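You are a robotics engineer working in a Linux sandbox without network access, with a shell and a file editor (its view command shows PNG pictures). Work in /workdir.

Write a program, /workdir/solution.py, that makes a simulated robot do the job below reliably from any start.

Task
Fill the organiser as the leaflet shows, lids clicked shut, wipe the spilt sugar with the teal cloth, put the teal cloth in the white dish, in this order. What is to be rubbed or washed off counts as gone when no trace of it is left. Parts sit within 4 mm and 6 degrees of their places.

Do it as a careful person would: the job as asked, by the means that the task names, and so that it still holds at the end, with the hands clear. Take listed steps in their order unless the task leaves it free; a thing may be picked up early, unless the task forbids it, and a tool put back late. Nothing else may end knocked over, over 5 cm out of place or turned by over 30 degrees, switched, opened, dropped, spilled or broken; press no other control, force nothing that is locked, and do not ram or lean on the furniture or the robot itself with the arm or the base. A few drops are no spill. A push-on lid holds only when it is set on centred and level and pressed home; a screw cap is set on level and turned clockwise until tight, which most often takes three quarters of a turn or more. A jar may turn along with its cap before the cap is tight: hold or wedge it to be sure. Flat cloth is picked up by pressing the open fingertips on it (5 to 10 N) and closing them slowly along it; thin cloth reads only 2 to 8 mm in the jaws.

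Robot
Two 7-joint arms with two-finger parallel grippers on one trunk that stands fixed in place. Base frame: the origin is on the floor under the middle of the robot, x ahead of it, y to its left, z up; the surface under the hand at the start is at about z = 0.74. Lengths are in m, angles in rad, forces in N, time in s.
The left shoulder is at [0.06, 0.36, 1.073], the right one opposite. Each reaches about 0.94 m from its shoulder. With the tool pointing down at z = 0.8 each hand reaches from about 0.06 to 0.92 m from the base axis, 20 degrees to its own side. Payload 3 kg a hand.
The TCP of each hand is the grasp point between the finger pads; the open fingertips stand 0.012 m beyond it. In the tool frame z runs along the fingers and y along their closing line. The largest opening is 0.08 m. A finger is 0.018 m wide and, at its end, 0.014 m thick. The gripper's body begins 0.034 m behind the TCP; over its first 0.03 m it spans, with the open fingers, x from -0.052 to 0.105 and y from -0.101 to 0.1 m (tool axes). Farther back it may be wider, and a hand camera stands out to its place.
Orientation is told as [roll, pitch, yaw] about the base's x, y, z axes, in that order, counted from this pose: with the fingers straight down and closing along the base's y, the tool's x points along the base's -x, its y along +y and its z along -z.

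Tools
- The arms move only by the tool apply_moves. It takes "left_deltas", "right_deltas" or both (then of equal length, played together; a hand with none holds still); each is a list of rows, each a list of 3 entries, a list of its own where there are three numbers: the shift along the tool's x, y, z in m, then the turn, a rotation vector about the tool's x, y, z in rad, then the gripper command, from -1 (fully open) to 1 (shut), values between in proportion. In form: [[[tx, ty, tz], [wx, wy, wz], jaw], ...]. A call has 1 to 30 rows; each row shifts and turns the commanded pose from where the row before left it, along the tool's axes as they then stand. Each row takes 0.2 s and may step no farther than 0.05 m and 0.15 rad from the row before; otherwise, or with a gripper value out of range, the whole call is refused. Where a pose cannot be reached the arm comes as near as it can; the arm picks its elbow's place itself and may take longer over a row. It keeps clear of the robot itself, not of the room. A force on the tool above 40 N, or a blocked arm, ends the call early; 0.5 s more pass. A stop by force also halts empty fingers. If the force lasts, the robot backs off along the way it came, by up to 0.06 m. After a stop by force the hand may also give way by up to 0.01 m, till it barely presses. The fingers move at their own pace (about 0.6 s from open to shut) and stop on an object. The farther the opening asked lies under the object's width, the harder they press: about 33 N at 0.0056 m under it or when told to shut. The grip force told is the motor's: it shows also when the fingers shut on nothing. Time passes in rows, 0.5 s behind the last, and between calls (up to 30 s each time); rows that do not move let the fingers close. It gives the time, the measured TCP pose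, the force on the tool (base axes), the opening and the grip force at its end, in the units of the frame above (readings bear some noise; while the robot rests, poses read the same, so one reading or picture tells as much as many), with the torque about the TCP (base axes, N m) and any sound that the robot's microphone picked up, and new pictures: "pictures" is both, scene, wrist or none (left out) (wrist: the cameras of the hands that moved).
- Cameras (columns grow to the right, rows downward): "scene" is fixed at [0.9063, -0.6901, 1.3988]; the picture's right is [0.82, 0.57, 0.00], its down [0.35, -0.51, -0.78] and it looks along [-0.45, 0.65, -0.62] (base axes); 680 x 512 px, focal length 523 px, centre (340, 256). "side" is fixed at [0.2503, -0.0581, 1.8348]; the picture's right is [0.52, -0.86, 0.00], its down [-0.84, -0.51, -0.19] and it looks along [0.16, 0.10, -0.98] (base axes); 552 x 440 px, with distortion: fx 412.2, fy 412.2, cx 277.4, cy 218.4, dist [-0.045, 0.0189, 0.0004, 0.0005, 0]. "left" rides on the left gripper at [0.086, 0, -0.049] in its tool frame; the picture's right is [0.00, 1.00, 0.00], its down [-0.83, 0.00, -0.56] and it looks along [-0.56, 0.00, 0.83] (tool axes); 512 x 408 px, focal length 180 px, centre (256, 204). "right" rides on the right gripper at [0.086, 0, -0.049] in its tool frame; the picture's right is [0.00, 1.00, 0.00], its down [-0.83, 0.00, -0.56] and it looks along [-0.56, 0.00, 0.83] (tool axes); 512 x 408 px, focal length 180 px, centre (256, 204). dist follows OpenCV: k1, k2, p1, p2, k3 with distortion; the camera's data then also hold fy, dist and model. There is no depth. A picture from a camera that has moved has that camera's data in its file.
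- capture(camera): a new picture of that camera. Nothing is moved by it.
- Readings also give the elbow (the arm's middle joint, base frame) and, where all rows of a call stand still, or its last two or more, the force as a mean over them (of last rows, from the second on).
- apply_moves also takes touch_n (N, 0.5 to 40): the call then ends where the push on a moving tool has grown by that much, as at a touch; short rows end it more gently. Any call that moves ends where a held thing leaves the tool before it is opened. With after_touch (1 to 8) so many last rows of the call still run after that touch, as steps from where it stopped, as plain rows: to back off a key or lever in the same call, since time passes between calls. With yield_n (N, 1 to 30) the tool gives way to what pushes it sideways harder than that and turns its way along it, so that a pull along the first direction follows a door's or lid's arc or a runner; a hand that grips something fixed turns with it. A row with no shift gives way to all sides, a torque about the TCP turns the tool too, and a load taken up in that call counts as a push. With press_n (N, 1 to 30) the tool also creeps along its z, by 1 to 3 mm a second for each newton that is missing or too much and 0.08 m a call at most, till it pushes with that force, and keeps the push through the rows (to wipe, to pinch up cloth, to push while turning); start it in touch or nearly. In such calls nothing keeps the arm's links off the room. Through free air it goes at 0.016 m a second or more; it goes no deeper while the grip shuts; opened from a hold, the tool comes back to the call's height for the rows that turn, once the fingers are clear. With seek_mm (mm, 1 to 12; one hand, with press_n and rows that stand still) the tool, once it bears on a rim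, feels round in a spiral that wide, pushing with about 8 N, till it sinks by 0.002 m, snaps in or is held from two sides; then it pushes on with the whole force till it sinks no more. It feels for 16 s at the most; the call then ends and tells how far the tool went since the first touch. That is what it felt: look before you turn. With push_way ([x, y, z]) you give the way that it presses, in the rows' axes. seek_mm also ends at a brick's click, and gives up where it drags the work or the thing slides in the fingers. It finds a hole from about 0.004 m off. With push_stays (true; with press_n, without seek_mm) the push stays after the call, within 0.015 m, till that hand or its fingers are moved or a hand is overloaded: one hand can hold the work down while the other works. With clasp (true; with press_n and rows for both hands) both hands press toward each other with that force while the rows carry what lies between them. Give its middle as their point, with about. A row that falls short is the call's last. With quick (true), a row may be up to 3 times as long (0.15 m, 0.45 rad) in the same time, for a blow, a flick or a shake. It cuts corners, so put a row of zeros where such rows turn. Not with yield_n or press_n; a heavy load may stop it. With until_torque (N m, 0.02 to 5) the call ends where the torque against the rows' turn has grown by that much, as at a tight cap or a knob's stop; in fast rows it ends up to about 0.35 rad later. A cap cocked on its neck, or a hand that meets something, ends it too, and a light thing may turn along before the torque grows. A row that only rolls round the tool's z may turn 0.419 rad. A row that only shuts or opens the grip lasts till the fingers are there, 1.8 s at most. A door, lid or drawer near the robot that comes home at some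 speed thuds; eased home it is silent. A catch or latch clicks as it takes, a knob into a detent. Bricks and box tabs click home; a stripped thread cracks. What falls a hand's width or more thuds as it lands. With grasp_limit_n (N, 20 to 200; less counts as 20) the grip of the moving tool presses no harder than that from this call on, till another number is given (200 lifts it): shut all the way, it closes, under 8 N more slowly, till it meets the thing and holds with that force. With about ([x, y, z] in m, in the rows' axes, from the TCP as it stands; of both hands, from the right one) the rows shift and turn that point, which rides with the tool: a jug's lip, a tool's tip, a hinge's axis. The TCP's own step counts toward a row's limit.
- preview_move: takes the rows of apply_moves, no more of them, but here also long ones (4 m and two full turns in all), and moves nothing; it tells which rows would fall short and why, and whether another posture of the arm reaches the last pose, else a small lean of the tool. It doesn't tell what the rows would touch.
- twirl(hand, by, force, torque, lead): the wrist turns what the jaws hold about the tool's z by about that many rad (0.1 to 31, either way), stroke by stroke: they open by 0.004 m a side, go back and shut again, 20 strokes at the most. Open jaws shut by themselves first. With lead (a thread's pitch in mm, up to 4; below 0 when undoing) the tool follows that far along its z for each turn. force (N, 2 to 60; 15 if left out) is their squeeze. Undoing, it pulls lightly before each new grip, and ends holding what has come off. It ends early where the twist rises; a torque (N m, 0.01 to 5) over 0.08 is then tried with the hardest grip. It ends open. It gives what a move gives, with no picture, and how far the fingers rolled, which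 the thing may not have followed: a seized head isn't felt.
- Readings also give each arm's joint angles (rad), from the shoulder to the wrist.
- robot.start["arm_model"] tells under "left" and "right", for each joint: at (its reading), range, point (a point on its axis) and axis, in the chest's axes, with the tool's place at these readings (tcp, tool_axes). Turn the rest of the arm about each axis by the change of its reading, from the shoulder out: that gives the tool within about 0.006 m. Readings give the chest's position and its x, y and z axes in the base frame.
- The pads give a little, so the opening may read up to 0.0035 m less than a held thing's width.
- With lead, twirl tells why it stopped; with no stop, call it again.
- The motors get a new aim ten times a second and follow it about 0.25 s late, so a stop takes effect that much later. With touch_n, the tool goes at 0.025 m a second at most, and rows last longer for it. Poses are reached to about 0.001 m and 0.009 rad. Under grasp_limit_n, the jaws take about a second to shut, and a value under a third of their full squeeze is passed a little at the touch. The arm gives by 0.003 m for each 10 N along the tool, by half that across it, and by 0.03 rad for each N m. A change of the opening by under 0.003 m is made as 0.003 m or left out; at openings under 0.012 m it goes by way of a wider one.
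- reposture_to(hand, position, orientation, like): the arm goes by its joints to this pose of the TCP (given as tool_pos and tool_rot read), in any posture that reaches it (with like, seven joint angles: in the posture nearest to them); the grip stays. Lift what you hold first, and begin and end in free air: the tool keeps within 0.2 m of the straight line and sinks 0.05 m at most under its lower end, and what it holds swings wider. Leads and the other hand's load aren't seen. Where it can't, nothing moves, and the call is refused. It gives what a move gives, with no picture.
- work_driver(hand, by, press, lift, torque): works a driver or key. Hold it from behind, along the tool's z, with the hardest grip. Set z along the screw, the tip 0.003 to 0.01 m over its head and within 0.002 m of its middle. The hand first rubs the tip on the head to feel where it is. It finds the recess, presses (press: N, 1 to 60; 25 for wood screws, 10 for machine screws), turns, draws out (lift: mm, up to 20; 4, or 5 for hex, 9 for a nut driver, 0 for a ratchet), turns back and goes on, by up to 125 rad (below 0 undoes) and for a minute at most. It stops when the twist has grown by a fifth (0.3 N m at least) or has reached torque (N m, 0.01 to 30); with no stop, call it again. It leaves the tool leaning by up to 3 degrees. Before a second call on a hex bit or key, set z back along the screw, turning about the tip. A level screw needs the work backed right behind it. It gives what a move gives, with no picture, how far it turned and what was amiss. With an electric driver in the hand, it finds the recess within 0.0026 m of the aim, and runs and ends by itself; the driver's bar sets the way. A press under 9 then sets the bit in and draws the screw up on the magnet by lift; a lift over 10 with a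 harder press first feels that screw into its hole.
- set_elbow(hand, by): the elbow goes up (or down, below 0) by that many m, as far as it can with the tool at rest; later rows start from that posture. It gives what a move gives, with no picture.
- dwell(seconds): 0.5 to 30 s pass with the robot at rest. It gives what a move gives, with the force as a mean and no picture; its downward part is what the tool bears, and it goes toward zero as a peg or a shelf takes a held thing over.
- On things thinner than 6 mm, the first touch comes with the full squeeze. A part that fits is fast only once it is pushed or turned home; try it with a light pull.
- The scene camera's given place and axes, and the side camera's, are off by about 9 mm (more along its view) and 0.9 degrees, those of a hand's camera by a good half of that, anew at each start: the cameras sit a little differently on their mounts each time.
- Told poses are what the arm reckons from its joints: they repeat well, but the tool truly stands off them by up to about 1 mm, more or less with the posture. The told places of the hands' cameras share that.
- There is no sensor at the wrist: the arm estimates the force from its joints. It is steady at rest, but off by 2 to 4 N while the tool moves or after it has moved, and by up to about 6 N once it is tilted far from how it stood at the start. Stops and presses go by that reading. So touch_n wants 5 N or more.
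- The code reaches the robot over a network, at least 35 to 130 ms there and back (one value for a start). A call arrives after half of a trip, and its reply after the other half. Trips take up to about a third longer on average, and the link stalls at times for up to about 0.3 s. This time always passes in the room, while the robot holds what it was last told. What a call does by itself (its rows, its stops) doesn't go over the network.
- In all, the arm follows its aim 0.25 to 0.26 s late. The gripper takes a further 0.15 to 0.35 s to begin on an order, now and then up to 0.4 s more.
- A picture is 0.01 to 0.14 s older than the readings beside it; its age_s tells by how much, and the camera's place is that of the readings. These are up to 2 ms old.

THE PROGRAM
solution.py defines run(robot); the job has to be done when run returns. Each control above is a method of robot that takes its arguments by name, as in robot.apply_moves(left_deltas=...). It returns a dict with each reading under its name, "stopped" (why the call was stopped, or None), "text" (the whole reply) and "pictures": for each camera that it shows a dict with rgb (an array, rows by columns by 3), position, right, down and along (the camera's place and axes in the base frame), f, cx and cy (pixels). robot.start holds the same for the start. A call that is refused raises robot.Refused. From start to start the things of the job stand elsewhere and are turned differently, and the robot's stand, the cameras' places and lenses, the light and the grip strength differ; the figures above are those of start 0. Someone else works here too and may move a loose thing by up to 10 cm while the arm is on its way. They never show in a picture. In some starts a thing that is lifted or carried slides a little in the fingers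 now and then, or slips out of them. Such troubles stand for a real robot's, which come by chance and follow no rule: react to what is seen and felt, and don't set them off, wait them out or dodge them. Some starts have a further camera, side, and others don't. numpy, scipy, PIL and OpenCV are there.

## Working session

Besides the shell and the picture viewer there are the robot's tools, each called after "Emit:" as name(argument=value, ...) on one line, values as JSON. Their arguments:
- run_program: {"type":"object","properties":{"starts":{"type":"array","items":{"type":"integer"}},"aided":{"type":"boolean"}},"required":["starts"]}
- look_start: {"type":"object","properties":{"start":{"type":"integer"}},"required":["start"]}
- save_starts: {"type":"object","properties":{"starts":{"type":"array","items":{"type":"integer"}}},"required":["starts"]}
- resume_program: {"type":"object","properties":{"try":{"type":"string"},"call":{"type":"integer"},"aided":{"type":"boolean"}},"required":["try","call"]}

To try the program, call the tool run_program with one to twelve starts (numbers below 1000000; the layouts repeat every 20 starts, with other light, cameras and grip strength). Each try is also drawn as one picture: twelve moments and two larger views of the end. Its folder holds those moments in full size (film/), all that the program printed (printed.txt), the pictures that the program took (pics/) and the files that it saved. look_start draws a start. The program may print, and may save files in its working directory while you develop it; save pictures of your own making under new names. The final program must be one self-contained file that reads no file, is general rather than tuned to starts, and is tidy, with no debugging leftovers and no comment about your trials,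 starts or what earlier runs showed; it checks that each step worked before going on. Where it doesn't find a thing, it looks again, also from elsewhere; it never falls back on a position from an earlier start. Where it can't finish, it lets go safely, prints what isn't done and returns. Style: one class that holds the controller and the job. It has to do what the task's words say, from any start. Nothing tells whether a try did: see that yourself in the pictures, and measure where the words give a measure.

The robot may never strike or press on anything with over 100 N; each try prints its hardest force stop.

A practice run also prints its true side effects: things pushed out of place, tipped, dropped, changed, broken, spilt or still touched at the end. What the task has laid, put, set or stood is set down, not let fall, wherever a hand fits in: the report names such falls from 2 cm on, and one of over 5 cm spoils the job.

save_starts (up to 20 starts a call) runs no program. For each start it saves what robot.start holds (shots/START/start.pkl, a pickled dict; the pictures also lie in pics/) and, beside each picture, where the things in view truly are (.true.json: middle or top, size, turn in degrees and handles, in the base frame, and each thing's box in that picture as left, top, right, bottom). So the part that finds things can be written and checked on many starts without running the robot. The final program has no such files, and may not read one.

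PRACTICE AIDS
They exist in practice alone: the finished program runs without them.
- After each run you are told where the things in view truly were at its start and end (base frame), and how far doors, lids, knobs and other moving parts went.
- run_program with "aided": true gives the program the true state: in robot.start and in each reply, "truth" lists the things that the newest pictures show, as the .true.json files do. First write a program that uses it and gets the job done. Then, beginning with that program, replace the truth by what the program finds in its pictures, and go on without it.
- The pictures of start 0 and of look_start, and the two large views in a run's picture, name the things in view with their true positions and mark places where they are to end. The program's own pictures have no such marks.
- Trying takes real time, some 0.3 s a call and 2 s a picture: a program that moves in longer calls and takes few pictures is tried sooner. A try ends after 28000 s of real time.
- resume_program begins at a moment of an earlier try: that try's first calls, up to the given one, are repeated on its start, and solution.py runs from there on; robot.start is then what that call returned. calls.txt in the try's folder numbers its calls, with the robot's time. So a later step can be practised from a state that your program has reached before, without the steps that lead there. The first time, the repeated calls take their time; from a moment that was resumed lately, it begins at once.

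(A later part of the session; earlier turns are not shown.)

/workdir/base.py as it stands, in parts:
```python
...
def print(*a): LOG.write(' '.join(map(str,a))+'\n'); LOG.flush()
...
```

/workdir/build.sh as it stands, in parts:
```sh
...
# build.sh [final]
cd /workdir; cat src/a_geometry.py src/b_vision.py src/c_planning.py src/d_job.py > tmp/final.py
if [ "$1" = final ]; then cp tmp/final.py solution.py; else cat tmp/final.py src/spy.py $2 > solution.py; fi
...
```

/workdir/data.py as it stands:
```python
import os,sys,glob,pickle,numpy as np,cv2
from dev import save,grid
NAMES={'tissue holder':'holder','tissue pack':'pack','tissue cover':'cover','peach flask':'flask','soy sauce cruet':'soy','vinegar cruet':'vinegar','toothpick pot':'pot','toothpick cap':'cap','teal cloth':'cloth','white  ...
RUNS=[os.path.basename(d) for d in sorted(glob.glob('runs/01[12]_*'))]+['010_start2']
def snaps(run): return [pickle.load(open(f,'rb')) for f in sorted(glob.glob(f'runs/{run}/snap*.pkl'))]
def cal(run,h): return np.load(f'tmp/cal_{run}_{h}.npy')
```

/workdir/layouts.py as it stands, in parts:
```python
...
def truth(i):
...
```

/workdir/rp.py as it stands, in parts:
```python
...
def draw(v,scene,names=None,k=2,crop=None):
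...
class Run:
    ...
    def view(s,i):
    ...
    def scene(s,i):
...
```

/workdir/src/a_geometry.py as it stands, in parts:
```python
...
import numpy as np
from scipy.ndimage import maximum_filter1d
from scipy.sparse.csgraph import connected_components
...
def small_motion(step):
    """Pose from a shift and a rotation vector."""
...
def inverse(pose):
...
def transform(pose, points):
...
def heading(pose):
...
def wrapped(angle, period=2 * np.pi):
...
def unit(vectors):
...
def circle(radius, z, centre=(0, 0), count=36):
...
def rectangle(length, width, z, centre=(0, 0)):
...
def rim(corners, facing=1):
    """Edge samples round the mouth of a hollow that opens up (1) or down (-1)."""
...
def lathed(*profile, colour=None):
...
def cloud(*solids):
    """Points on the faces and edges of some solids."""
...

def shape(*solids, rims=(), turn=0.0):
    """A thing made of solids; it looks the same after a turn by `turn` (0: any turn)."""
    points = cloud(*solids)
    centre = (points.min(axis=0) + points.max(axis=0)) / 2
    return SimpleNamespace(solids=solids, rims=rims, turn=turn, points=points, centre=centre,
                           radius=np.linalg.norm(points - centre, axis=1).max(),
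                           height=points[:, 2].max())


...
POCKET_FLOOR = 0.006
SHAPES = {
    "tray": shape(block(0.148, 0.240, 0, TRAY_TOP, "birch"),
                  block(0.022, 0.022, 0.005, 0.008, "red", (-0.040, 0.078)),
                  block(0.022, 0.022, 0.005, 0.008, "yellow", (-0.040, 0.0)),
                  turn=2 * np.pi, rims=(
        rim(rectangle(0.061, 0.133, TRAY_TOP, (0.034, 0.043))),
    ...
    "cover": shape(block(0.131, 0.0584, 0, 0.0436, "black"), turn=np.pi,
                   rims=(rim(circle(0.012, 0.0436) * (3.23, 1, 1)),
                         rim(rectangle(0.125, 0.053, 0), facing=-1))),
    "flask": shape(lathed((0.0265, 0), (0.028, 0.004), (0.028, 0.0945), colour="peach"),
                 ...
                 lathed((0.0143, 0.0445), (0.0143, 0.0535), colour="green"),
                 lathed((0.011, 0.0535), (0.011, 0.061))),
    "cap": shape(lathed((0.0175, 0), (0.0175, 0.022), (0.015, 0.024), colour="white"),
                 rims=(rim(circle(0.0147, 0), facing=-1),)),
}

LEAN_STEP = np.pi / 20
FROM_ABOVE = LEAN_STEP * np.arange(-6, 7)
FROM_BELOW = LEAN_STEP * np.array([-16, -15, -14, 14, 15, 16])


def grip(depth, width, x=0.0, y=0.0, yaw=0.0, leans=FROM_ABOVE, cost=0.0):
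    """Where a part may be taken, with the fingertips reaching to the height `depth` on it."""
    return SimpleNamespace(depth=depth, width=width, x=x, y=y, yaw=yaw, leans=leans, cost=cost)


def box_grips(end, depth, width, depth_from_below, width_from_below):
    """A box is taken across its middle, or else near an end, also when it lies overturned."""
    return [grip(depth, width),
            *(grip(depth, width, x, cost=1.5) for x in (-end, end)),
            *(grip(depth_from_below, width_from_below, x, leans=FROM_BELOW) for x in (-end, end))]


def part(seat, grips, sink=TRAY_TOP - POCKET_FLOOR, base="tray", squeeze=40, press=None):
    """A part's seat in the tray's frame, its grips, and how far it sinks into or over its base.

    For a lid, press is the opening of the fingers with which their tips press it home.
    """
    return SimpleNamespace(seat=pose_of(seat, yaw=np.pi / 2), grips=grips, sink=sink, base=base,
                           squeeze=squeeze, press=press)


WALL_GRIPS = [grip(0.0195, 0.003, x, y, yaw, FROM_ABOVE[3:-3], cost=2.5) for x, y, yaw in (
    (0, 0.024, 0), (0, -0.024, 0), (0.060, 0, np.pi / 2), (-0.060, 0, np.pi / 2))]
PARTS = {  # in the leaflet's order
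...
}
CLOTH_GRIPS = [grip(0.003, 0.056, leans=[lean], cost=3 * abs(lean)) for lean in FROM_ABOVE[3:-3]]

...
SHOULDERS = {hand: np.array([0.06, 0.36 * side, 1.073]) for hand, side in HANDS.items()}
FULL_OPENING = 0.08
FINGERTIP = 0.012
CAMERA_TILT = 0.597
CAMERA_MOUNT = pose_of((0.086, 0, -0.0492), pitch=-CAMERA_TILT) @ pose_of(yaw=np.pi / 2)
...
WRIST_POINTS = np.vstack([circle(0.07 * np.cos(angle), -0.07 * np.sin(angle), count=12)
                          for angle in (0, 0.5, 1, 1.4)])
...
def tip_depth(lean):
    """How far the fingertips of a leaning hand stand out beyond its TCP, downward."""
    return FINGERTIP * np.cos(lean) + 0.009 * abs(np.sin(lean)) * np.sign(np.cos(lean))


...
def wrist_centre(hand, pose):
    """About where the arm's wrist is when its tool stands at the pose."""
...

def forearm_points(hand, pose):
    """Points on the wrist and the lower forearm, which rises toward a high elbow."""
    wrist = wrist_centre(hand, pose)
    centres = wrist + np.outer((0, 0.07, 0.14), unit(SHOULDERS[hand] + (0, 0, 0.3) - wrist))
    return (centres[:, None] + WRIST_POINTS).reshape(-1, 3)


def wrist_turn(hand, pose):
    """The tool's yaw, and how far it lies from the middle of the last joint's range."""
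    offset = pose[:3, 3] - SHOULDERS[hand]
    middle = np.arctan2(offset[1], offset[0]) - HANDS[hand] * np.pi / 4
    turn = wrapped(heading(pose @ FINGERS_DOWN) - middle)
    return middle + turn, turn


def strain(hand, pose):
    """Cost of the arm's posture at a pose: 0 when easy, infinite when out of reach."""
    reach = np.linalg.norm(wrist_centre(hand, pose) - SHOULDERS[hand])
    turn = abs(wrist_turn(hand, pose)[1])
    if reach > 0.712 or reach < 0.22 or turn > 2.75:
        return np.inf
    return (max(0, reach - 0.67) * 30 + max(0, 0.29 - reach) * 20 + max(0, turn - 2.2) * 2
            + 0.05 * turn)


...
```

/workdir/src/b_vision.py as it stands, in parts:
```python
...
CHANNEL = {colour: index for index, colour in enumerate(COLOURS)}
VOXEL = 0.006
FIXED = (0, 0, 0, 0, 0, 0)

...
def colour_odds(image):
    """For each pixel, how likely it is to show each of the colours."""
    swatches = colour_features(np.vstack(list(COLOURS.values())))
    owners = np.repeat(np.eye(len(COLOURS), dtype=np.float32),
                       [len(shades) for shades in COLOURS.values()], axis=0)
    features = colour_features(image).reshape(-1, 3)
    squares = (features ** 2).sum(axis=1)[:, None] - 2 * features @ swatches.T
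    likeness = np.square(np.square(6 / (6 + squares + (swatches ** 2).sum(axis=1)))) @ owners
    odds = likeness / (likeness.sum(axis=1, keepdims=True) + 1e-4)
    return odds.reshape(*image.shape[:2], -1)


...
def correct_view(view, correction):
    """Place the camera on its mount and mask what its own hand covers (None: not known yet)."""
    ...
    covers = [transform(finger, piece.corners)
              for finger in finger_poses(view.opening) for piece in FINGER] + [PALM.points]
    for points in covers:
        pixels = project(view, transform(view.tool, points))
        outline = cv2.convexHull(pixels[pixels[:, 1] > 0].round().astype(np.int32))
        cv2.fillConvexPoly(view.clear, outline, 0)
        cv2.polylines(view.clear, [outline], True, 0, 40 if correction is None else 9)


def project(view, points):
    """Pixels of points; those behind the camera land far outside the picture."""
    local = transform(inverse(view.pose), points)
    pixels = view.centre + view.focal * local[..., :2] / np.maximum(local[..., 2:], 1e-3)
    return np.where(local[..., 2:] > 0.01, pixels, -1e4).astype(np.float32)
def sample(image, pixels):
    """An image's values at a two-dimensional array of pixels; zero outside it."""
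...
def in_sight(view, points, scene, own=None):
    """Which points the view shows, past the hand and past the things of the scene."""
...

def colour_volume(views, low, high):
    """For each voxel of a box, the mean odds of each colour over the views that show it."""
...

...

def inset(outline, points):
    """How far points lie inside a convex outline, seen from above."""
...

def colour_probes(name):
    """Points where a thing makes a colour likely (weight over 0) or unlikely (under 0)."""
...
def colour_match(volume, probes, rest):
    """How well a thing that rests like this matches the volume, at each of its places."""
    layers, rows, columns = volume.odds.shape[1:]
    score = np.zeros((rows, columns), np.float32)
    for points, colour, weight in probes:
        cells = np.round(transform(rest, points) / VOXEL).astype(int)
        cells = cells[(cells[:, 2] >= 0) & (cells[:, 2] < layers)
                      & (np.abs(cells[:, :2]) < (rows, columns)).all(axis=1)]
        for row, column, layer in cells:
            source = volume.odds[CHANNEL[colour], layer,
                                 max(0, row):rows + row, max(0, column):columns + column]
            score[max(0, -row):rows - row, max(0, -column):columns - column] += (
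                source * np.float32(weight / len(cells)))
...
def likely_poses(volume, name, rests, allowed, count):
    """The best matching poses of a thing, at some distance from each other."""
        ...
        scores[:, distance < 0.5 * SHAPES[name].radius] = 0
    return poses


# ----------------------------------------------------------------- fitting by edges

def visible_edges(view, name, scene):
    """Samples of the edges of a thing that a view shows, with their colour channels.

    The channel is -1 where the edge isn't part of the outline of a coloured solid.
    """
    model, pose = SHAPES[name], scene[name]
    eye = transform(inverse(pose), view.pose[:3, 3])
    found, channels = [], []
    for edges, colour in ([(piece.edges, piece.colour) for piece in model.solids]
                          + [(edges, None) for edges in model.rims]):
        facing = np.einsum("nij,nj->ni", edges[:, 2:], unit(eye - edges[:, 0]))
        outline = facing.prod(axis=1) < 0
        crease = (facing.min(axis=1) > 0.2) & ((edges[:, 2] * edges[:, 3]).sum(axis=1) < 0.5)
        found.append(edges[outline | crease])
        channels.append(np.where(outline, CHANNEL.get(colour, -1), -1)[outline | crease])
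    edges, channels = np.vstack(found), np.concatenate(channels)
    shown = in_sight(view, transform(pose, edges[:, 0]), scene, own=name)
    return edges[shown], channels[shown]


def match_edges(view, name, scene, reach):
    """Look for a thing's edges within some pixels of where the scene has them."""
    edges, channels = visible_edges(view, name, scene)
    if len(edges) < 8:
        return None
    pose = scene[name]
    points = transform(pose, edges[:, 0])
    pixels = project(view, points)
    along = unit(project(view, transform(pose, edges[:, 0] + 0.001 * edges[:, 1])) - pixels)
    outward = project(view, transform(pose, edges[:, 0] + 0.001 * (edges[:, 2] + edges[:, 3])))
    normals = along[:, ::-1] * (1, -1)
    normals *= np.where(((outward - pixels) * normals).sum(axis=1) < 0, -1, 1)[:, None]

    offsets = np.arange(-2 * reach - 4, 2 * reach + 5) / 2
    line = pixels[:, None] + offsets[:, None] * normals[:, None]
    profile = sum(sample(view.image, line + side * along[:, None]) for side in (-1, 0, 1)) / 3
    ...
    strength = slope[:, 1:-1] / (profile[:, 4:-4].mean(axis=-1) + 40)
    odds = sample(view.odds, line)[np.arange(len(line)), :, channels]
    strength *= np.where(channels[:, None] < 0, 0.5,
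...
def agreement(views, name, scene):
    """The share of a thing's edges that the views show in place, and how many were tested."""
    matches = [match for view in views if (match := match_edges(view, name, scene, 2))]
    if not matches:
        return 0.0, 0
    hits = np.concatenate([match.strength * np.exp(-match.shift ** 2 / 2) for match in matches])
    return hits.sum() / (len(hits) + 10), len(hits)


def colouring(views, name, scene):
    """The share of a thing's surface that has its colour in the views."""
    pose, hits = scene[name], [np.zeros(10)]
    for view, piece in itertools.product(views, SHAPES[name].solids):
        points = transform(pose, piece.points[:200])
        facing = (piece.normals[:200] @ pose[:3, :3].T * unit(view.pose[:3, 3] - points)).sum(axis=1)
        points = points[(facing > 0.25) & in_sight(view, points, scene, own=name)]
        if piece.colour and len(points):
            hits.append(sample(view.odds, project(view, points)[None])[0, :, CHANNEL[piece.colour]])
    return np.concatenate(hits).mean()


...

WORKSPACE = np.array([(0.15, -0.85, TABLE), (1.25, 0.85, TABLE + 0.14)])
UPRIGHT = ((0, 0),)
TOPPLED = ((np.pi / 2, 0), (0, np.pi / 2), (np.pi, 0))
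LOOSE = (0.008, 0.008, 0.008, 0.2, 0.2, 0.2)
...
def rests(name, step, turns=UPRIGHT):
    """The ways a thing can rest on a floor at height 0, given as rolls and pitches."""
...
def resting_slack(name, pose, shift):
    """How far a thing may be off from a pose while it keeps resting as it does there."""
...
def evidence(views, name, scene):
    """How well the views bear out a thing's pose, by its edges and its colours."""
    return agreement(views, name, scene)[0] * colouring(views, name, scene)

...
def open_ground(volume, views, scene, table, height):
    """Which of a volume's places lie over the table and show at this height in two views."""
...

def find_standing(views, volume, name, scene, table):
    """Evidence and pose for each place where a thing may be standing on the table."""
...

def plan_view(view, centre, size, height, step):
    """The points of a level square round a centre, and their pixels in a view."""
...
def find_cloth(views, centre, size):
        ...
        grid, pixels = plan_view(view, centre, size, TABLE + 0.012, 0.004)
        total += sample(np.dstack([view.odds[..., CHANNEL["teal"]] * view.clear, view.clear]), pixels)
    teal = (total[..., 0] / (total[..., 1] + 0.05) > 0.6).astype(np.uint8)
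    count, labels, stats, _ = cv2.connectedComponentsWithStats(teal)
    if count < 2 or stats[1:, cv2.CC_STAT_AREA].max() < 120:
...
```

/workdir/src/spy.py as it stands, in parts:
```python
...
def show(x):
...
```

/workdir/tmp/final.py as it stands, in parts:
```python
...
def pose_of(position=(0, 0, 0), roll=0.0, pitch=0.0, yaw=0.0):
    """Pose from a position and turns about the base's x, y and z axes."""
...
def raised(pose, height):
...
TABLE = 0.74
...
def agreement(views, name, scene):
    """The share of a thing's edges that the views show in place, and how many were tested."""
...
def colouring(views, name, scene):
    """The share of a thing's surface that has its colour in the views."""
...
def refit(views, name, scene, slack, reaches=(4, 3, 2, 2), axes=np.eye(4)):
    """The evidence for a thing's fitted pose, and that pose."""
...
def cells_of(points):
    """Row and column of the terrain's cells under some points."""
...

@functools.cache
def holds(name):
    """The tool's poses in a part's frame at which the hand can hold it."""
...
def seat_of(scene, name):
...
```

View /workdir/tmp/a.png

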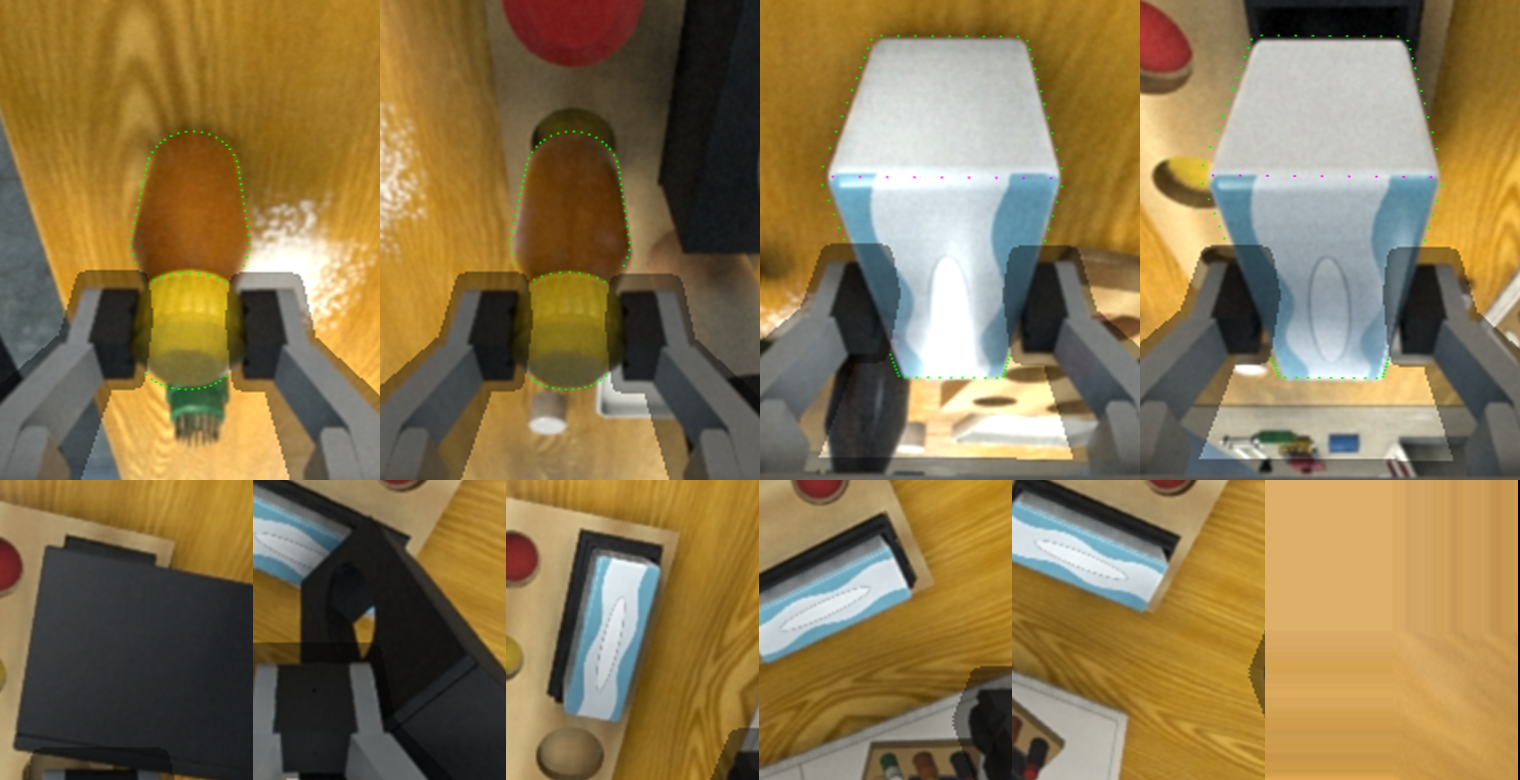

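```bash
cd /workdir && cat > tmp/e4.py <<'E'
exec(open('rp.py').read())
R=Run('021_start32'); row=[];row2=[]
t=R.pics[59].truth['cover']; print(t)
up=pose_of((0.448,0.098,TABLE),yaw=np.radians(t['yaw']))
views=[R.view(i) for i in (54,55,56,57,58)]
sc={'cover':up}; print(refit(views,'cover',sc,(0.01,0.01,0,0,0,0.2))[0]); up=refit(views,'cover',sc,(0.01,0.01,0,0,0,0.2),(8,6,4,3,2))[1]
down=raised(up@pose_of(roll=np.pi),0.0436)
for v in views:
    print([ (round(agreement([v],'cover',{'cover':P})[0],2),round(colouring([v],'cover',{'cover':P}),2)) for P in (up,down)])
    row.append(draw(v,{'cover':up},[],k=2.5,crop=('cover',300,340)))
    row2.append(draw(v,{'cover':down},['cover'],k=2.5,crop=('cover',300,340)))
cv2.imwrite('tmp/a.png',np.uint8(255*(np.vstack([np.hstack(row),np.hstack(row2)])[...,::-1]/255)**0.7))
E
python tmp/e4.py
```

```text
{'name': 'tissue cover', 'centre': [0.448, 0.098, 0.762], 'size': [0.131, 0.059, 0.044], 'yaw': 42.0, 'tilt': 180, 'foot_top_z': [0.74, 0.784]}
0.48055620932193255
[(np.float64(0.6), np.float64(0.7)), (np.float64(0.6), np.float64(0.56))]
[(np.float64(0.55), np.float64(0.71)), (np.float64(0.63), np.float64(0.63))]
[(np.float64(0.61), np.float64(0.71)), (np.float64(0.66), np.float64(0.61))]
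[(np.float64(0.65), np.float64(0.68)), (np.float64(0.69), np.float64(0.64))]
[(np.float64(0.49), np.float64(0.74)), (np.float64(0.55), np.float64(0.72))]
```

View /workdir/tmp/a.png

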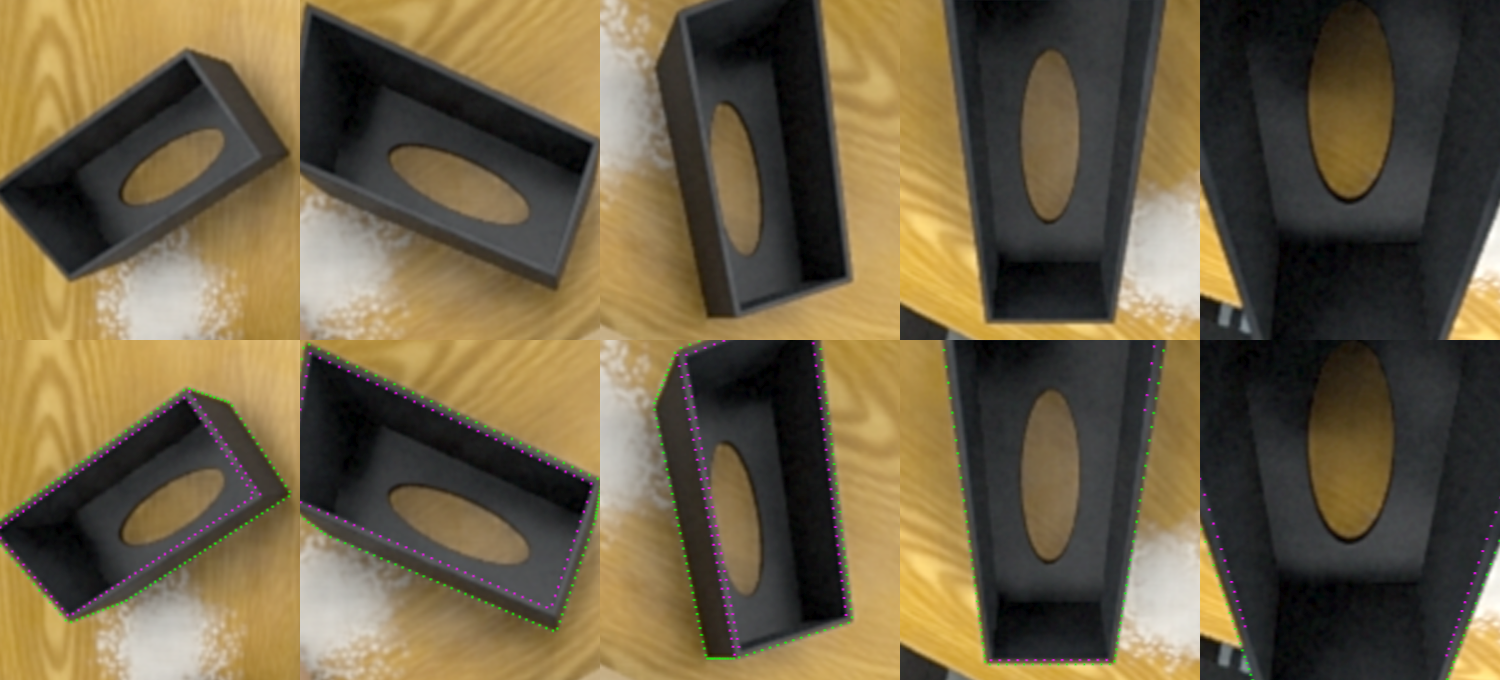

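```bash
cd /workdir && cp -r src tmp/src_022
python - <<'E'
import re
p='src/a_geometry.py'; s=open(p).read()
def rep(a,b):
    global s
    assert s.count(a)==1,(s.count(a),a)
    s=s.replace(a,b)
rep("from scipy.ndimage import maximum_filter1d","from scipy.ndimage import map_coordinates, maximum_filter1d")
rep('''def shape(*solids, rims=(), turn=0.0):
    """A thing made of solids; it looks the same after a turn by `turn` (0: any turn)."""
    points = cloud(*solids)
    centre = (points.min(axis=0) + points.max(axis=0)) / 2
    return SimpleNamespace(solids=solids, rims=rims, turn=turn, points=points, centre=centre,
                           radius=np.linalg.norm(points - centre, axis=1).max(),
                           height=points[:, 2].max())
''','''def shape(*solids, rims=(), hollow=None, turn=0.0):
    """A thing made of solids; it looks the same after a turn by `turn` (0: any turn).

    hollow: for a lid, the outline of its open underside and a loop that shows through it.
    """
    points = cloud(*solids)
    centre = (points.min(axis=0) + points.max(axis=0)) / 2
    mouth, inside = hollow or (None, None)
    return SimpleNamespace(
        solids=solids, rims=(*rims, rim(mouth, facing=-1)) if hollow else rims, mouth=mouth,
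        inside=hollow and rim(inside, facing=-1), turn=turn, points=points, centre=centre,
        radius=np.linalg.norm(points - centre, axis=1).max(), height=points[:, 2].max())
''')
rep('''                   rims=(rim(circle(0.012, 0.0436) * (3.23, 1, 1)),
                         rim(rectangle(0.125, 0.053, 0), facing=-1))),''','''                   rims=(rim(circle(0.012, 0.0436) * (3.23, 1, 1)),),
                   hollow=(rectangle(0.125, 0.053, 0), circle(0.012, 0.042) * (3.23, 1, 1))),''')
rep("lathed((0.011, 0.0535), (0.011, 0.061))),","lathed((0.0125, 0.0535), (0.011, 0.061))),")
rep("rims=(rim(circle(0.0147, 0), facing=-1),)),","hollow=(circle(0.0147, 0), circle(0.0147, 0.021))),")
a=s.index("LEAN_STEP = "); b=s.index("def part(")
s=s[:a].rstrip('\n')+'''

LEAN_STEP = np.pi / 20
FROM_ABOVE = LEAN_STEP * np.arange(-6, 7)
FROM_ASIDE = LEAN_STEP * np.array([-12, -10, -8, 8, 10, 12])
FROM_BELOW = LEAN_STEP * np.array([-16, -15, -14, 14, 15, 16])
HALF_WAY = LEAN_STEP * np.array([-6, -5, -4, 4, 5, 6])


def grip(depth, width, x=0.0, y=0.0, yaw=0.0, roll=0.0, leans=FROM_ABOVE, cost=0.0):
    """Where a part, turned by the roll, may be taken, the fingertips down to the height `depth`."""
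    return SimpleNamespace(depth=depth, width=width, x=x, y=y, yaw=yaw, roll=roll, leans=leans,
                           cost=cost)


def box_grips(name, end, depth, width, depth_from_below):
    """A box is taken across its middle or near an end; at a corner if it lies on its side."""
    length, breadth, height = 2 * SHAPES[name].points.max(axis=0) * (1, 1, 0.5)
    grips = [grip(depth, width)]
    for sign in (-1, 1):
        grips += [grip(depth, width, sign * end, cost=1.5),
                  grip(depth_from_below, breadth, sign * end, leans=FROM_BELOW)]
        grips += [grip(breadth / 2 - 0.019, height, sign * (length / 2 - 0.0065), -height / 2, yaw,
                       np.pi / 2, HALF_WAY) for yaw in (0, np.pi)]
    return grips


'''+s[b:]
a=s.index('WALL_GRIPS = '); b=s.index('CLOTH_GRIPS')
s=s[:a]+'''WALL_GRIPS = [grip(0.0195, 0.003, x, y, yaw, leans=FROM_ABOVE[3:-3], cost=2.5) for x, y, yaw in (
    (0, 0.024, 0), (0, -0.024, 0), (0.060, 0, np.pi / 2), (-0.060, 0, np.pi / 2))]
CRUET_GRIPS = [grip(0.067, 0.029), grip(0.027, 0.040, leans=FROM_ASIDE)]
PARTS = {  # in the leaflet's order
    "holder": part((0.034, 0.043, POCKET_FLOOR),
                   box_grips("holder", 0.048, 0.0195, 0.051, 0.020) + WALL_GRIPS),
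    "pack": part((0.034, 0.043, POCKET_FLOOR + 0.003),
                 box_grips("pack", 0.040, 0.031, 0.041, 0.022),
                 sink=0.027, base="holder", squeeze=20),
    "cover": part((0.034, 0.043, POCKET_FLOOR + 0.016),
                  box_grips("cover", 0.048, 0.018, 0.059, 0.026),
                  sink=0.033, base="holder", press=0.028),
    "flask": part((0.034, -0.078, POCKET_FLOOR),
                  [grip(0.093, 0.056), grip(0.058, 0.056, leans=FROM_ASIDE)]),
    "soy": part((-0.040, 0.078, POCKET_FLOOR), CRUET_GRIPS),
    "vinegar": part((-0.040, 0.0, POCKET_FLOOR), CRUET_GRIPS),
    "pot": part((-0.040, -0.078, POCKET_FLOOR),
                [grip(0.029, 0.034), grip(0.024, 0.034, leans=FROM_ASIDE)]),
    "cap": part((-0.040, -0.078, POCKET_FLOOR + 0.0445),
                [grip(0.0058, 0.035), grip(0.012, 0.035, leans=FROM_ASIDE),
                 grip(0.018, 0.035, leans=FROM_BELOW)],
                sink=0.017, base="pot", press=0.0),
}
'''+s[b:]
rep('''FULL_OPENING = 0.08
FINGERTIP = 0.012
''','''UPPER_ARM = 0.327
FOREARM = 0.393
FULL_OPENING = 0.08
FINGERTIP = 0.012
PAD_MIDDLE = 0.0035
''')
rep('''    """How far the fingertips of a leaning hand stand out beyond its TCP, downward."""
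    return FINGERTIP * np.cos(lean) + 0.009 * abs(np.sin(lean)) * np.sign(np.cos(lean))
''','''    """How far the fingertips of a leaning hand stand out beyond its TCP, downward."""
    return FINGERTIP * np.cos(lean) + 0.009 * abs(np.sin(lean)) * np.sign(np.cos(lean).round(3))
''')
a=s.index('def forearm_points'); b=s.index('def wrist_turn')
s=s[:a]+'''def forearm_axis(hand, wrist, offset=0.0):
    """The direction from the wrist to an elbow that is kept high, raised by an angle."""
    inward = SHOULDERS[hand] - wrist
    reach = np.linalg.norm(inward)
    cosine = (reach ** 2 + FOREARM ** 2 - UPPER_ARM ** 2) / (2 * reach * FOREARM)
    pitch = np.arcsin(inward[2] / reach) + np.arccos(min(1, cosine)) + offset
    return np.append(np.cos(pitch) * unit(inward[:2]), np.sin(pitch))


def forearm_points(hand, pose):
    """Points on the wrist and the lower forearm."""
    wrist = wrist_centre(hand, pose)
    centres = wrist + np.outer((0, 0.07, 0.14), forearm_axis(hand, wrist))
    return (centres[:, None] + WRIST_POINTS).reshape(-1, 3)


'''+s[b:]
rep('''    reach = np.linalg.norm(wrist_centre(hand, pose) - SHOULDERS[hand])
    turn = abs(wrist_turn(hand, pose)[1])
    if reach > 0.712 or reach < 0.22 or turn > 2.75:
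        return np.inf
    return (max(0, reach - 0.67) * 30 + max(0, 0.29 - reach) * 20 + max(0, turn - 2.2) * 2
            + 0.05 * turn)
''','''    wrist = wrist_centre(hand, pose)
    reach = np.linalg.norm(wrist - SHOULDERS[hand])
    turn = abs(wrist_turn(hand, pose)[1])
    if reach > 0.712 or reach < 0.22 or turn > 2.75:
        return np.inf
    bend = -pose[:3, 2] @ forearm_axis(hand, wrist, 0.21 + np.pi / 2)  # the wrist flips near 0
    return (max(0, reach - 0.67) * 30 + max(0, 0.29 - reach) * 20 + max(0, turn - 2.2) * 2
            + max(0, 0.3 - bend) * 4 + 0.05 * turn)
''')
open(p,'w').write(s)

p='src/b_vision.py'; s=open(p).read()
rep('''    """For each pixel, how likely it is to show each of the colours."""''','''    """For each pixel and colour, how well it fits as against the best fitting one (0 to 255)."""''')
rep('''    odds = likeness / (likeness.sum(axis=1, keepdims=True) + 1e-4)
    return odds.reshape(*image.shape[:2], -1)
''','''    odds = likeness / (likeness.max(axis=1, keepdims=True) + 1e-4)
    return np.uint8(255 * odds).reshape(*image.shape[:2], -1)
''')
rep('''    for points in covers:
        pixels = project(view, transform(view.tool, points))
        outline = cv2.convexHull(pixels[pixels[:, 1] > 0].round().astype(np.int32))
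        cv2.fillConvexPoly(view.clear, outline, 0)
        cv2.polylines(view.clear, [outline], True, 0, 40 if correction is None else 9)
''','''    for points in covers:
        pixels = project(view, transform(view.tool, points))
        paint(view.clear, pixels[pixels[:, 1] > 0], 0, 20 if correction is None else 4)


def paint(mask, pixels, value, margin):
    """Fill the convex outline of some pixels, and a margin round it."""
    outline = cv2.convexHull(pixels.round().astype(np.int32))
    cv2.fillConvexPoly(mask, outline, value)
    cv2.polylines(mask, [outline], True, value, 2 * margin + 1)
''')
a=s.index('def colour_volume'); b=s.index('def inset')
s=s[:a]+'''def unexplained(view, scene):
    """A copy of a view in which colours count for less where the scene's things explain them."""
    explained = np.zeros(view.clear.shape, np.uint8)
    for name, pose in scene.items():
        for piece in SHAPES[name].solids:
            pixels = project(view, transform(pose, piece.corners))
            if piece.colour and np.abs(pixels).max() < 5000:
                mask = np.zeros_like(explained)
                paint(mask, pixels, 1, 2)
                explained = np.maximum(explained, mask * view.odds[..., CHANNEL[piece.colour]])
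    odds = np.uint8(view.odds * (1 - explained[..., None] * np.float32(0.5 / 255)))
    return SimpleNamespace(**{**vars(view), "odds": odds})


def colour_volume(views, colours, area, height):
    """For each voxel over an area, the mean odds of some colours over the views that show it."""
    axes = [np.arange(start, end, VOXEL)
            for start, end in zip((*area.min(axis=0), TABLE), (*area.max(axis=0), TABLE + height))]
    grid = np.stack(np.meshgrid(*axes, indexing="ij"), axis=-1).astype(np.float32)
    total = np.zeros((len(grid), grid[0].size // 3, len(colours) + 1), np.float32)
    for view in views:
        layers = np.dstack([*(view.odds[..., CHANNEL[colour]] * view.clear / 255
                              for colour in colours), view.clear])
        total += sample(layers, project(view, grid.reshape(len(grid), -1, 3)))
    odds = (total[..., :-1] / (total[..., -1:] + 0.05)).reshape(*grid.shape[:3], -1)
    return SimpleNamespace(grid=grid[:, :, 0], odds={
        colour: odds[..., index].transpose(2, 0, 1).copy() for index, colour in enumerate(colours)})


def table_outline(views):
    """The corners of the smallest rectangle round the largest wooden patch."""
    volume = colour_volume(views, ["wood"], WORKSPACE, VOXEL / 2)
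    wood = np.uint8(volume.odds["wood"][0] > 0.7)
    _, labels, stats, _ = cv2.connectedComponentsWithStats(cv2.erode(wood, None))
    if len(stats) < 2:
        raise RuntimeError("the table was not found")
    patch = volume.grid[labels == 1 + stats[1:, cv2.CC_STAT_AREA].argmax()]
    return cv2.boxPoints(cv2.minAreaRect(np.float32(1000 * patch[:, :2]))) / 1000


'''+s[b:]
rep('''def colour_probes(name):''','''@functools.cache
def colour_probes(name):''')
rep('''    layers, rows, columns = volume.odds.shape[1:]
    score = np.zeros((rows, columns), np.float32)
    for points, colour, weight in probes:
        cells = np.round(transform(rest, points) / VOXEL).astype(int)
        cells = cells[(cells[:, 2] >= 0) & (cells[:, 2] < layers)
                      & (np.abs(cells[:, :2]) < (rows, columns)).all(axis=1)]
        for row, column, layer in cells:
            source = volume.odds[CHANNEL[colour], layer,
                                 max(0, row):rows + row, max(0, column):columns + column]
''','''    rows, columns = volume.grid.shape[:2]
    score = np.zeros((rows, columns), np.float32)
    for points, colour, weight in probes:
        odds = volume.odds[colour]
        cells = np.round(transform(rest, points) / VOXEL).astype(int)
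        cells = cells[(cells[:, 2] >= 0) & (cells[:, 2] < len(odds))
                      & (np.abs(cells[:, :2]) < (rows, columns)).all(axis=1)]
        for row, column, layer in cells:
            source = odds[layer, max(0, row):rows + row, max(0, column):columns + column]
''')
rep('''    return poses


# ----------------------------------------------------------------- fitting by edges
''','''    return poses


def tumbled_poses(volume, name, count):
    """Well matching poses of a thing that may lie any way round, found by random climbing."""
    model, generator = SHAPES[name], np.random.default_rng(0)

    def match(middles, turns):
        score = 0
        for points, colour, weight in colour_probes(name):
            cells = ((points[:100] - model.centre) @ turns.inv().as_matrix() + middles[:, None]
                     - volume.grid[0, 0]) / VOXEL
            odds = map_coordinates(volume.odds[colour], cells[..., [2, 0, 1]].T, order=1)
            score += weight * odds.mean(axis=0)
        return score

    chances = sum(volume.odds.values()).astype(float) ** 4 + 1e-9
    cells = np.unravel_index(generator.choice(chances.size, 4000, p=chances.ravel() / chances.sum()),
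                             chances.shape)
    middles = volume.grid[0, 0] + VOXEL * np.column_stack(cells)[:, [1, 2, 0]]
    turns = Rotation.random(len(middles), random_state=0)
    best = match(middles, turns).argsort()[-40:]
    for spread in np.geomspace(0.5, 0.06, 10):
        steps = spread * generator.normal(size=(len(best), 30, 6))
        steps[:, 0] = 0
        steps, copies = steps.reshape(-1, 6), np.repeat(best, 30)
        middles = middles[copies] + 0.03 * steps[:, :3]
        turns = Rotation.from_rotvec(steps[:, 3:]) * turns[copies]
        scores = match(middles, turns)
        best = scores.reshape(-1, 30).argmax(axis=1) + 30 * np.arange(len(best))
    poses = []
    for index in best[(-scores[best]).argsort()]:
        pose = small_motion(np.r_[middles[index], turns[index].as_rotvec()]) @ pose_of(-model.centre)
        if len(poses) < count and all(difference(name, pose, other) > 0.012 for other in poses):
            poses.append(pose)
    return poses


def difference(name, pose, other):
    """How far a thing's points lie apart at most in two poses, apart from turns that don't show."""
    model, change = SHAPES[name], inverse(pose) @ other
    hidden_turn = heading(change) - (model.turn and wrapped(heading(change), model.turn))
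    change = change @ pose_of(yaw=-hidden_turn)
    return np.linalg.norm(transform(change, model.points[::5]) - model.points[::5], axis=1).max()


# ----------------------------------------------------------------- fitting by edges
''')
rep("sum(axis=1) < 0.5)\n        found","sum(axis=1) < 0.7)\n        found")
rep('''    edges, channels = np.vstack(found), np.concatenate(channels)
    shown = in_sight(view, transform(pose, edges[:, 0]), scene, own=name)
    return edges[shown], channels[shown]
''','''    surface = [edges[:, 0] for edges in found]
    if model.mouth is not None and eye[2] < 0:
        points = model.inside[:, 0]
        crossings = points + (eye - points) * points[:, 2:] / (points[:, 2:] - eye[2])
        through = inset(model.mouth[:, :2], crossings) > 0.001
        found.append(model.inside[through])
        channels.append(np.full(through.sum(), -1))
        surface.append(crossings[through])
    shown = in_sight(view, transform(pose, np.vstack(surface)), scene, own=name)
    return np.vstack(found)[shown], np.concatenate(channels)[shown]
''')
rep("odds = sample(view.odds, line)[np.arange(len(line)), :, channels]","odds = sample(view.odds, line)[np.arange(len(line)), :, channels] / 255")
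rep('''    """The share of a thing's edges that the views show in place, and how many were tested."""
    matches = [match for view in views if (match := match_edges(view, name, scene, 2))]
    if not matches:
        return 0.0, 0
    hits = np.concatenate([match.strength * np.exp(-match.shift ** 2 / 2) for match in matches])
    return hits.sum() / (len(hits) + 10), len(hits)
''','''    """The share of a thing's edges that the views show in place."""
    hits = [match.strength * np.exp(-match.shift ** 2 / 2)
            for view in views if (match := match_edges(view, name, scene, 2))]
    return np.concatenate([np.zeros(10), *hits]).mean()
''')
rep("hits = scene[name], [np.zeros(10)]","hits = scene[name], [np.zeros(5)]")
rep('''        points = transform(pose, piece.points[:200])
        facing = (piece.normals[:200] @ pose[:3, :3].T * unit(view.pose[:3, 3] - points)).sum(axis=1)
        points = points[(facing > 0.25) & in_sight(view, points, scene, own=name)]
        if piece.colour and len(points):
            hits.append(sample(view.odds, project(view, points)[None])[0, :, CHANNEL[piece.colour]])
    return np.concatenate(hits).mean()
''','''        points, normals = transform(pose, piece.points[:600]), piece.normals[:600] @ pose[:3, :3].T
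        points = points[(normals * unit(view.pose[:3, 3] - points)).sum(axis=1) > 0.25]
        if piece.colour and len(points):
            odds = sample(view.odds, project(view, points)[None])[0, :, CHANNEL[piece.colour]]
            hits.append(odds[in_sight(view, points, scene, own=name)] / 255)
    return np.concatenate(hits).mean()
''')
rep("agreement(views, name, scene)[0] * colouring","agreement(views, name, scene) * colouring")
rep('''WORKSPACE = np.array([(0.15, -0.85, TABLE), (1.25, 0.85, TABLE + 0.14)])
UPRIGHT''','''UPRIGHT''')
rep('''VOXEL = 0.006
''','''WORKSPACE = np.array([(0.15, -0.85), (1.25, 0.85)])
VOXEL = 0.006
''')
a=s.index('def find_standing'); b=s.index('def plan_view')
s=s[:a]+'''def volume_for(views, name, area, height):
    return colour_volume(views, sorted({probe[1] for probe in colour_probes(name)}), area, height)


def find_standing(views, name, scene, table, area):
    """Evidence and pose for each place in an area where a thing may be standing on the table."""
    volume = volume_for(views, name, area, 0.01 + SHAPES[name].height * (name != "leaflet"))
    if name in ("tray", "leaflet"):
        facing = [pose_of(yaw=yaw) for yaw in np.arange(-0.7, 0.71, 0.035)]
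        poses = likely_poses(volume, name, facing, inset(table, volume.grid) > 0.06, 4)
        reaches = (8, 6, 4, 3, 2)
    else:
        allowed = open_ground(volume, views, scene, table, 0.005)
        poses = likely_poses(volume, name, rests(name, np.pi / 18), allowed, 8)
        reaches = (4, 3, 2, 2)
    return [refit(views, name, {**scene, name: pose}, resting_slack(name, pose, 0.01), reaches)
            for pose in poses]


def find_fallen(views, name, scene, table, area):
    """Evidence and pose for each way in which a dropped part may have come to rest in an area."""
    volume = volume_for(views, name, area, 0.2)
    allowed, found = open_ground(volume, views, scene, table, 0.03), []
    for turn in UPRIGHT + TOPPLED:
        for pose in likely_poses(volume, name, rests(name, np.pi / 12, (turn,)), allowed, 3):
            found.append(refit(views, name, {**scene, name: pose}, resting_slack(name, pose, 0.01),
                               (6, 4, 3, 2)))
    guesses = [pose for _, pose in sorted(found, key=lambda entry: -entry[0])[:3]]
    guesses += [rolled(name, pose, roll) for pose in tumbled_poses(volume, name, 4)
                for roll in np.arange(4) * np.pi / 2]
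    heights = heights_of(scene)
    for pose in [seat_of(scene, name), *guesses]:
        score, pose = refit(views, name, {**scene, name: pose}, LOOSE, (9, 7, 5, 4, 3, 2, 2))
        points = transform(pose, SHAPES[name].points)
        if (points[:, 2] - heights[cells_of(points)]).min() < 0.005 < points[:, 2].min() - TABLE + 0.009:
            found.append((0.92 * score, pose))
            if (level := levelled(name, pose)) is not None:
                found.append(refit(views, name, {**scene, name: level},
                                   resting_slack(name, level, 0.002), (3, 2)))
    return found


def rolled(name, pose, roll):
    """A thing's pose after a turn about the x axis through its middle."""
    return pose @ pose_of(SHAPES[name].centre, roll) @ pose_of(-SHAPES[name].centre)


def levelled(name, pose):
    """The pose with a flat side down that is close to a pose, or else None."""
    model, up = SHAPES[name], pose[2, :3]
    flat = np.round(up) if model.turn or abs(up[2]) > 0.5 else unit(up * (1, 1, 0))
    if unit(flat) @ up < 0.995:
        return None
    pose = pose @ small_motion(np.r_[model.centre, np.cross(flat, up)]) @ pose_of(-model.centre)
    gap = transform(pose, model.points)[:, 2].min() - TABLE
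    return raised(pose, -gap * (gap < 0.003))


def right_way_up(views, name, scene):
    """A part's pose, turned over if the views show its edges better that way."""
    pose = scene[name]
    if name not in ("holder", "cover", "cap"):
        return pose
    twins = [refit(views, name, {**scene, name: twin}, resting_slack(name, twin, 0.002))[1]
             for twin in (pose, rolled(name, pose, np.pi))]
    return max(twins, key=lambda twin: agreement(views, name, {**scene, name: twin})
               + 0.01 * twin[2, 2])


'''+s[b:]
rep('''        total += sample(np.dstack([view.odds[..., CHANNEL["teal"]] * view.clear, view.clear]), pixels)
    teal = (total[..., 0] / (total[..., 1] + 0.05) > 0.6).astype(np.uint8)
''','''        teal = view.odds[..., CHANNEL["teal"]] * view.clear / 255
        total += sample(np.dstack([teal, view.clear]), pixels)
    teal = np.uint8(total[..., 0] / (total[..., 1] + 0.05) > 0.65)
''')
open(p,'w').write(s)
E
```

```text
(no output)
```

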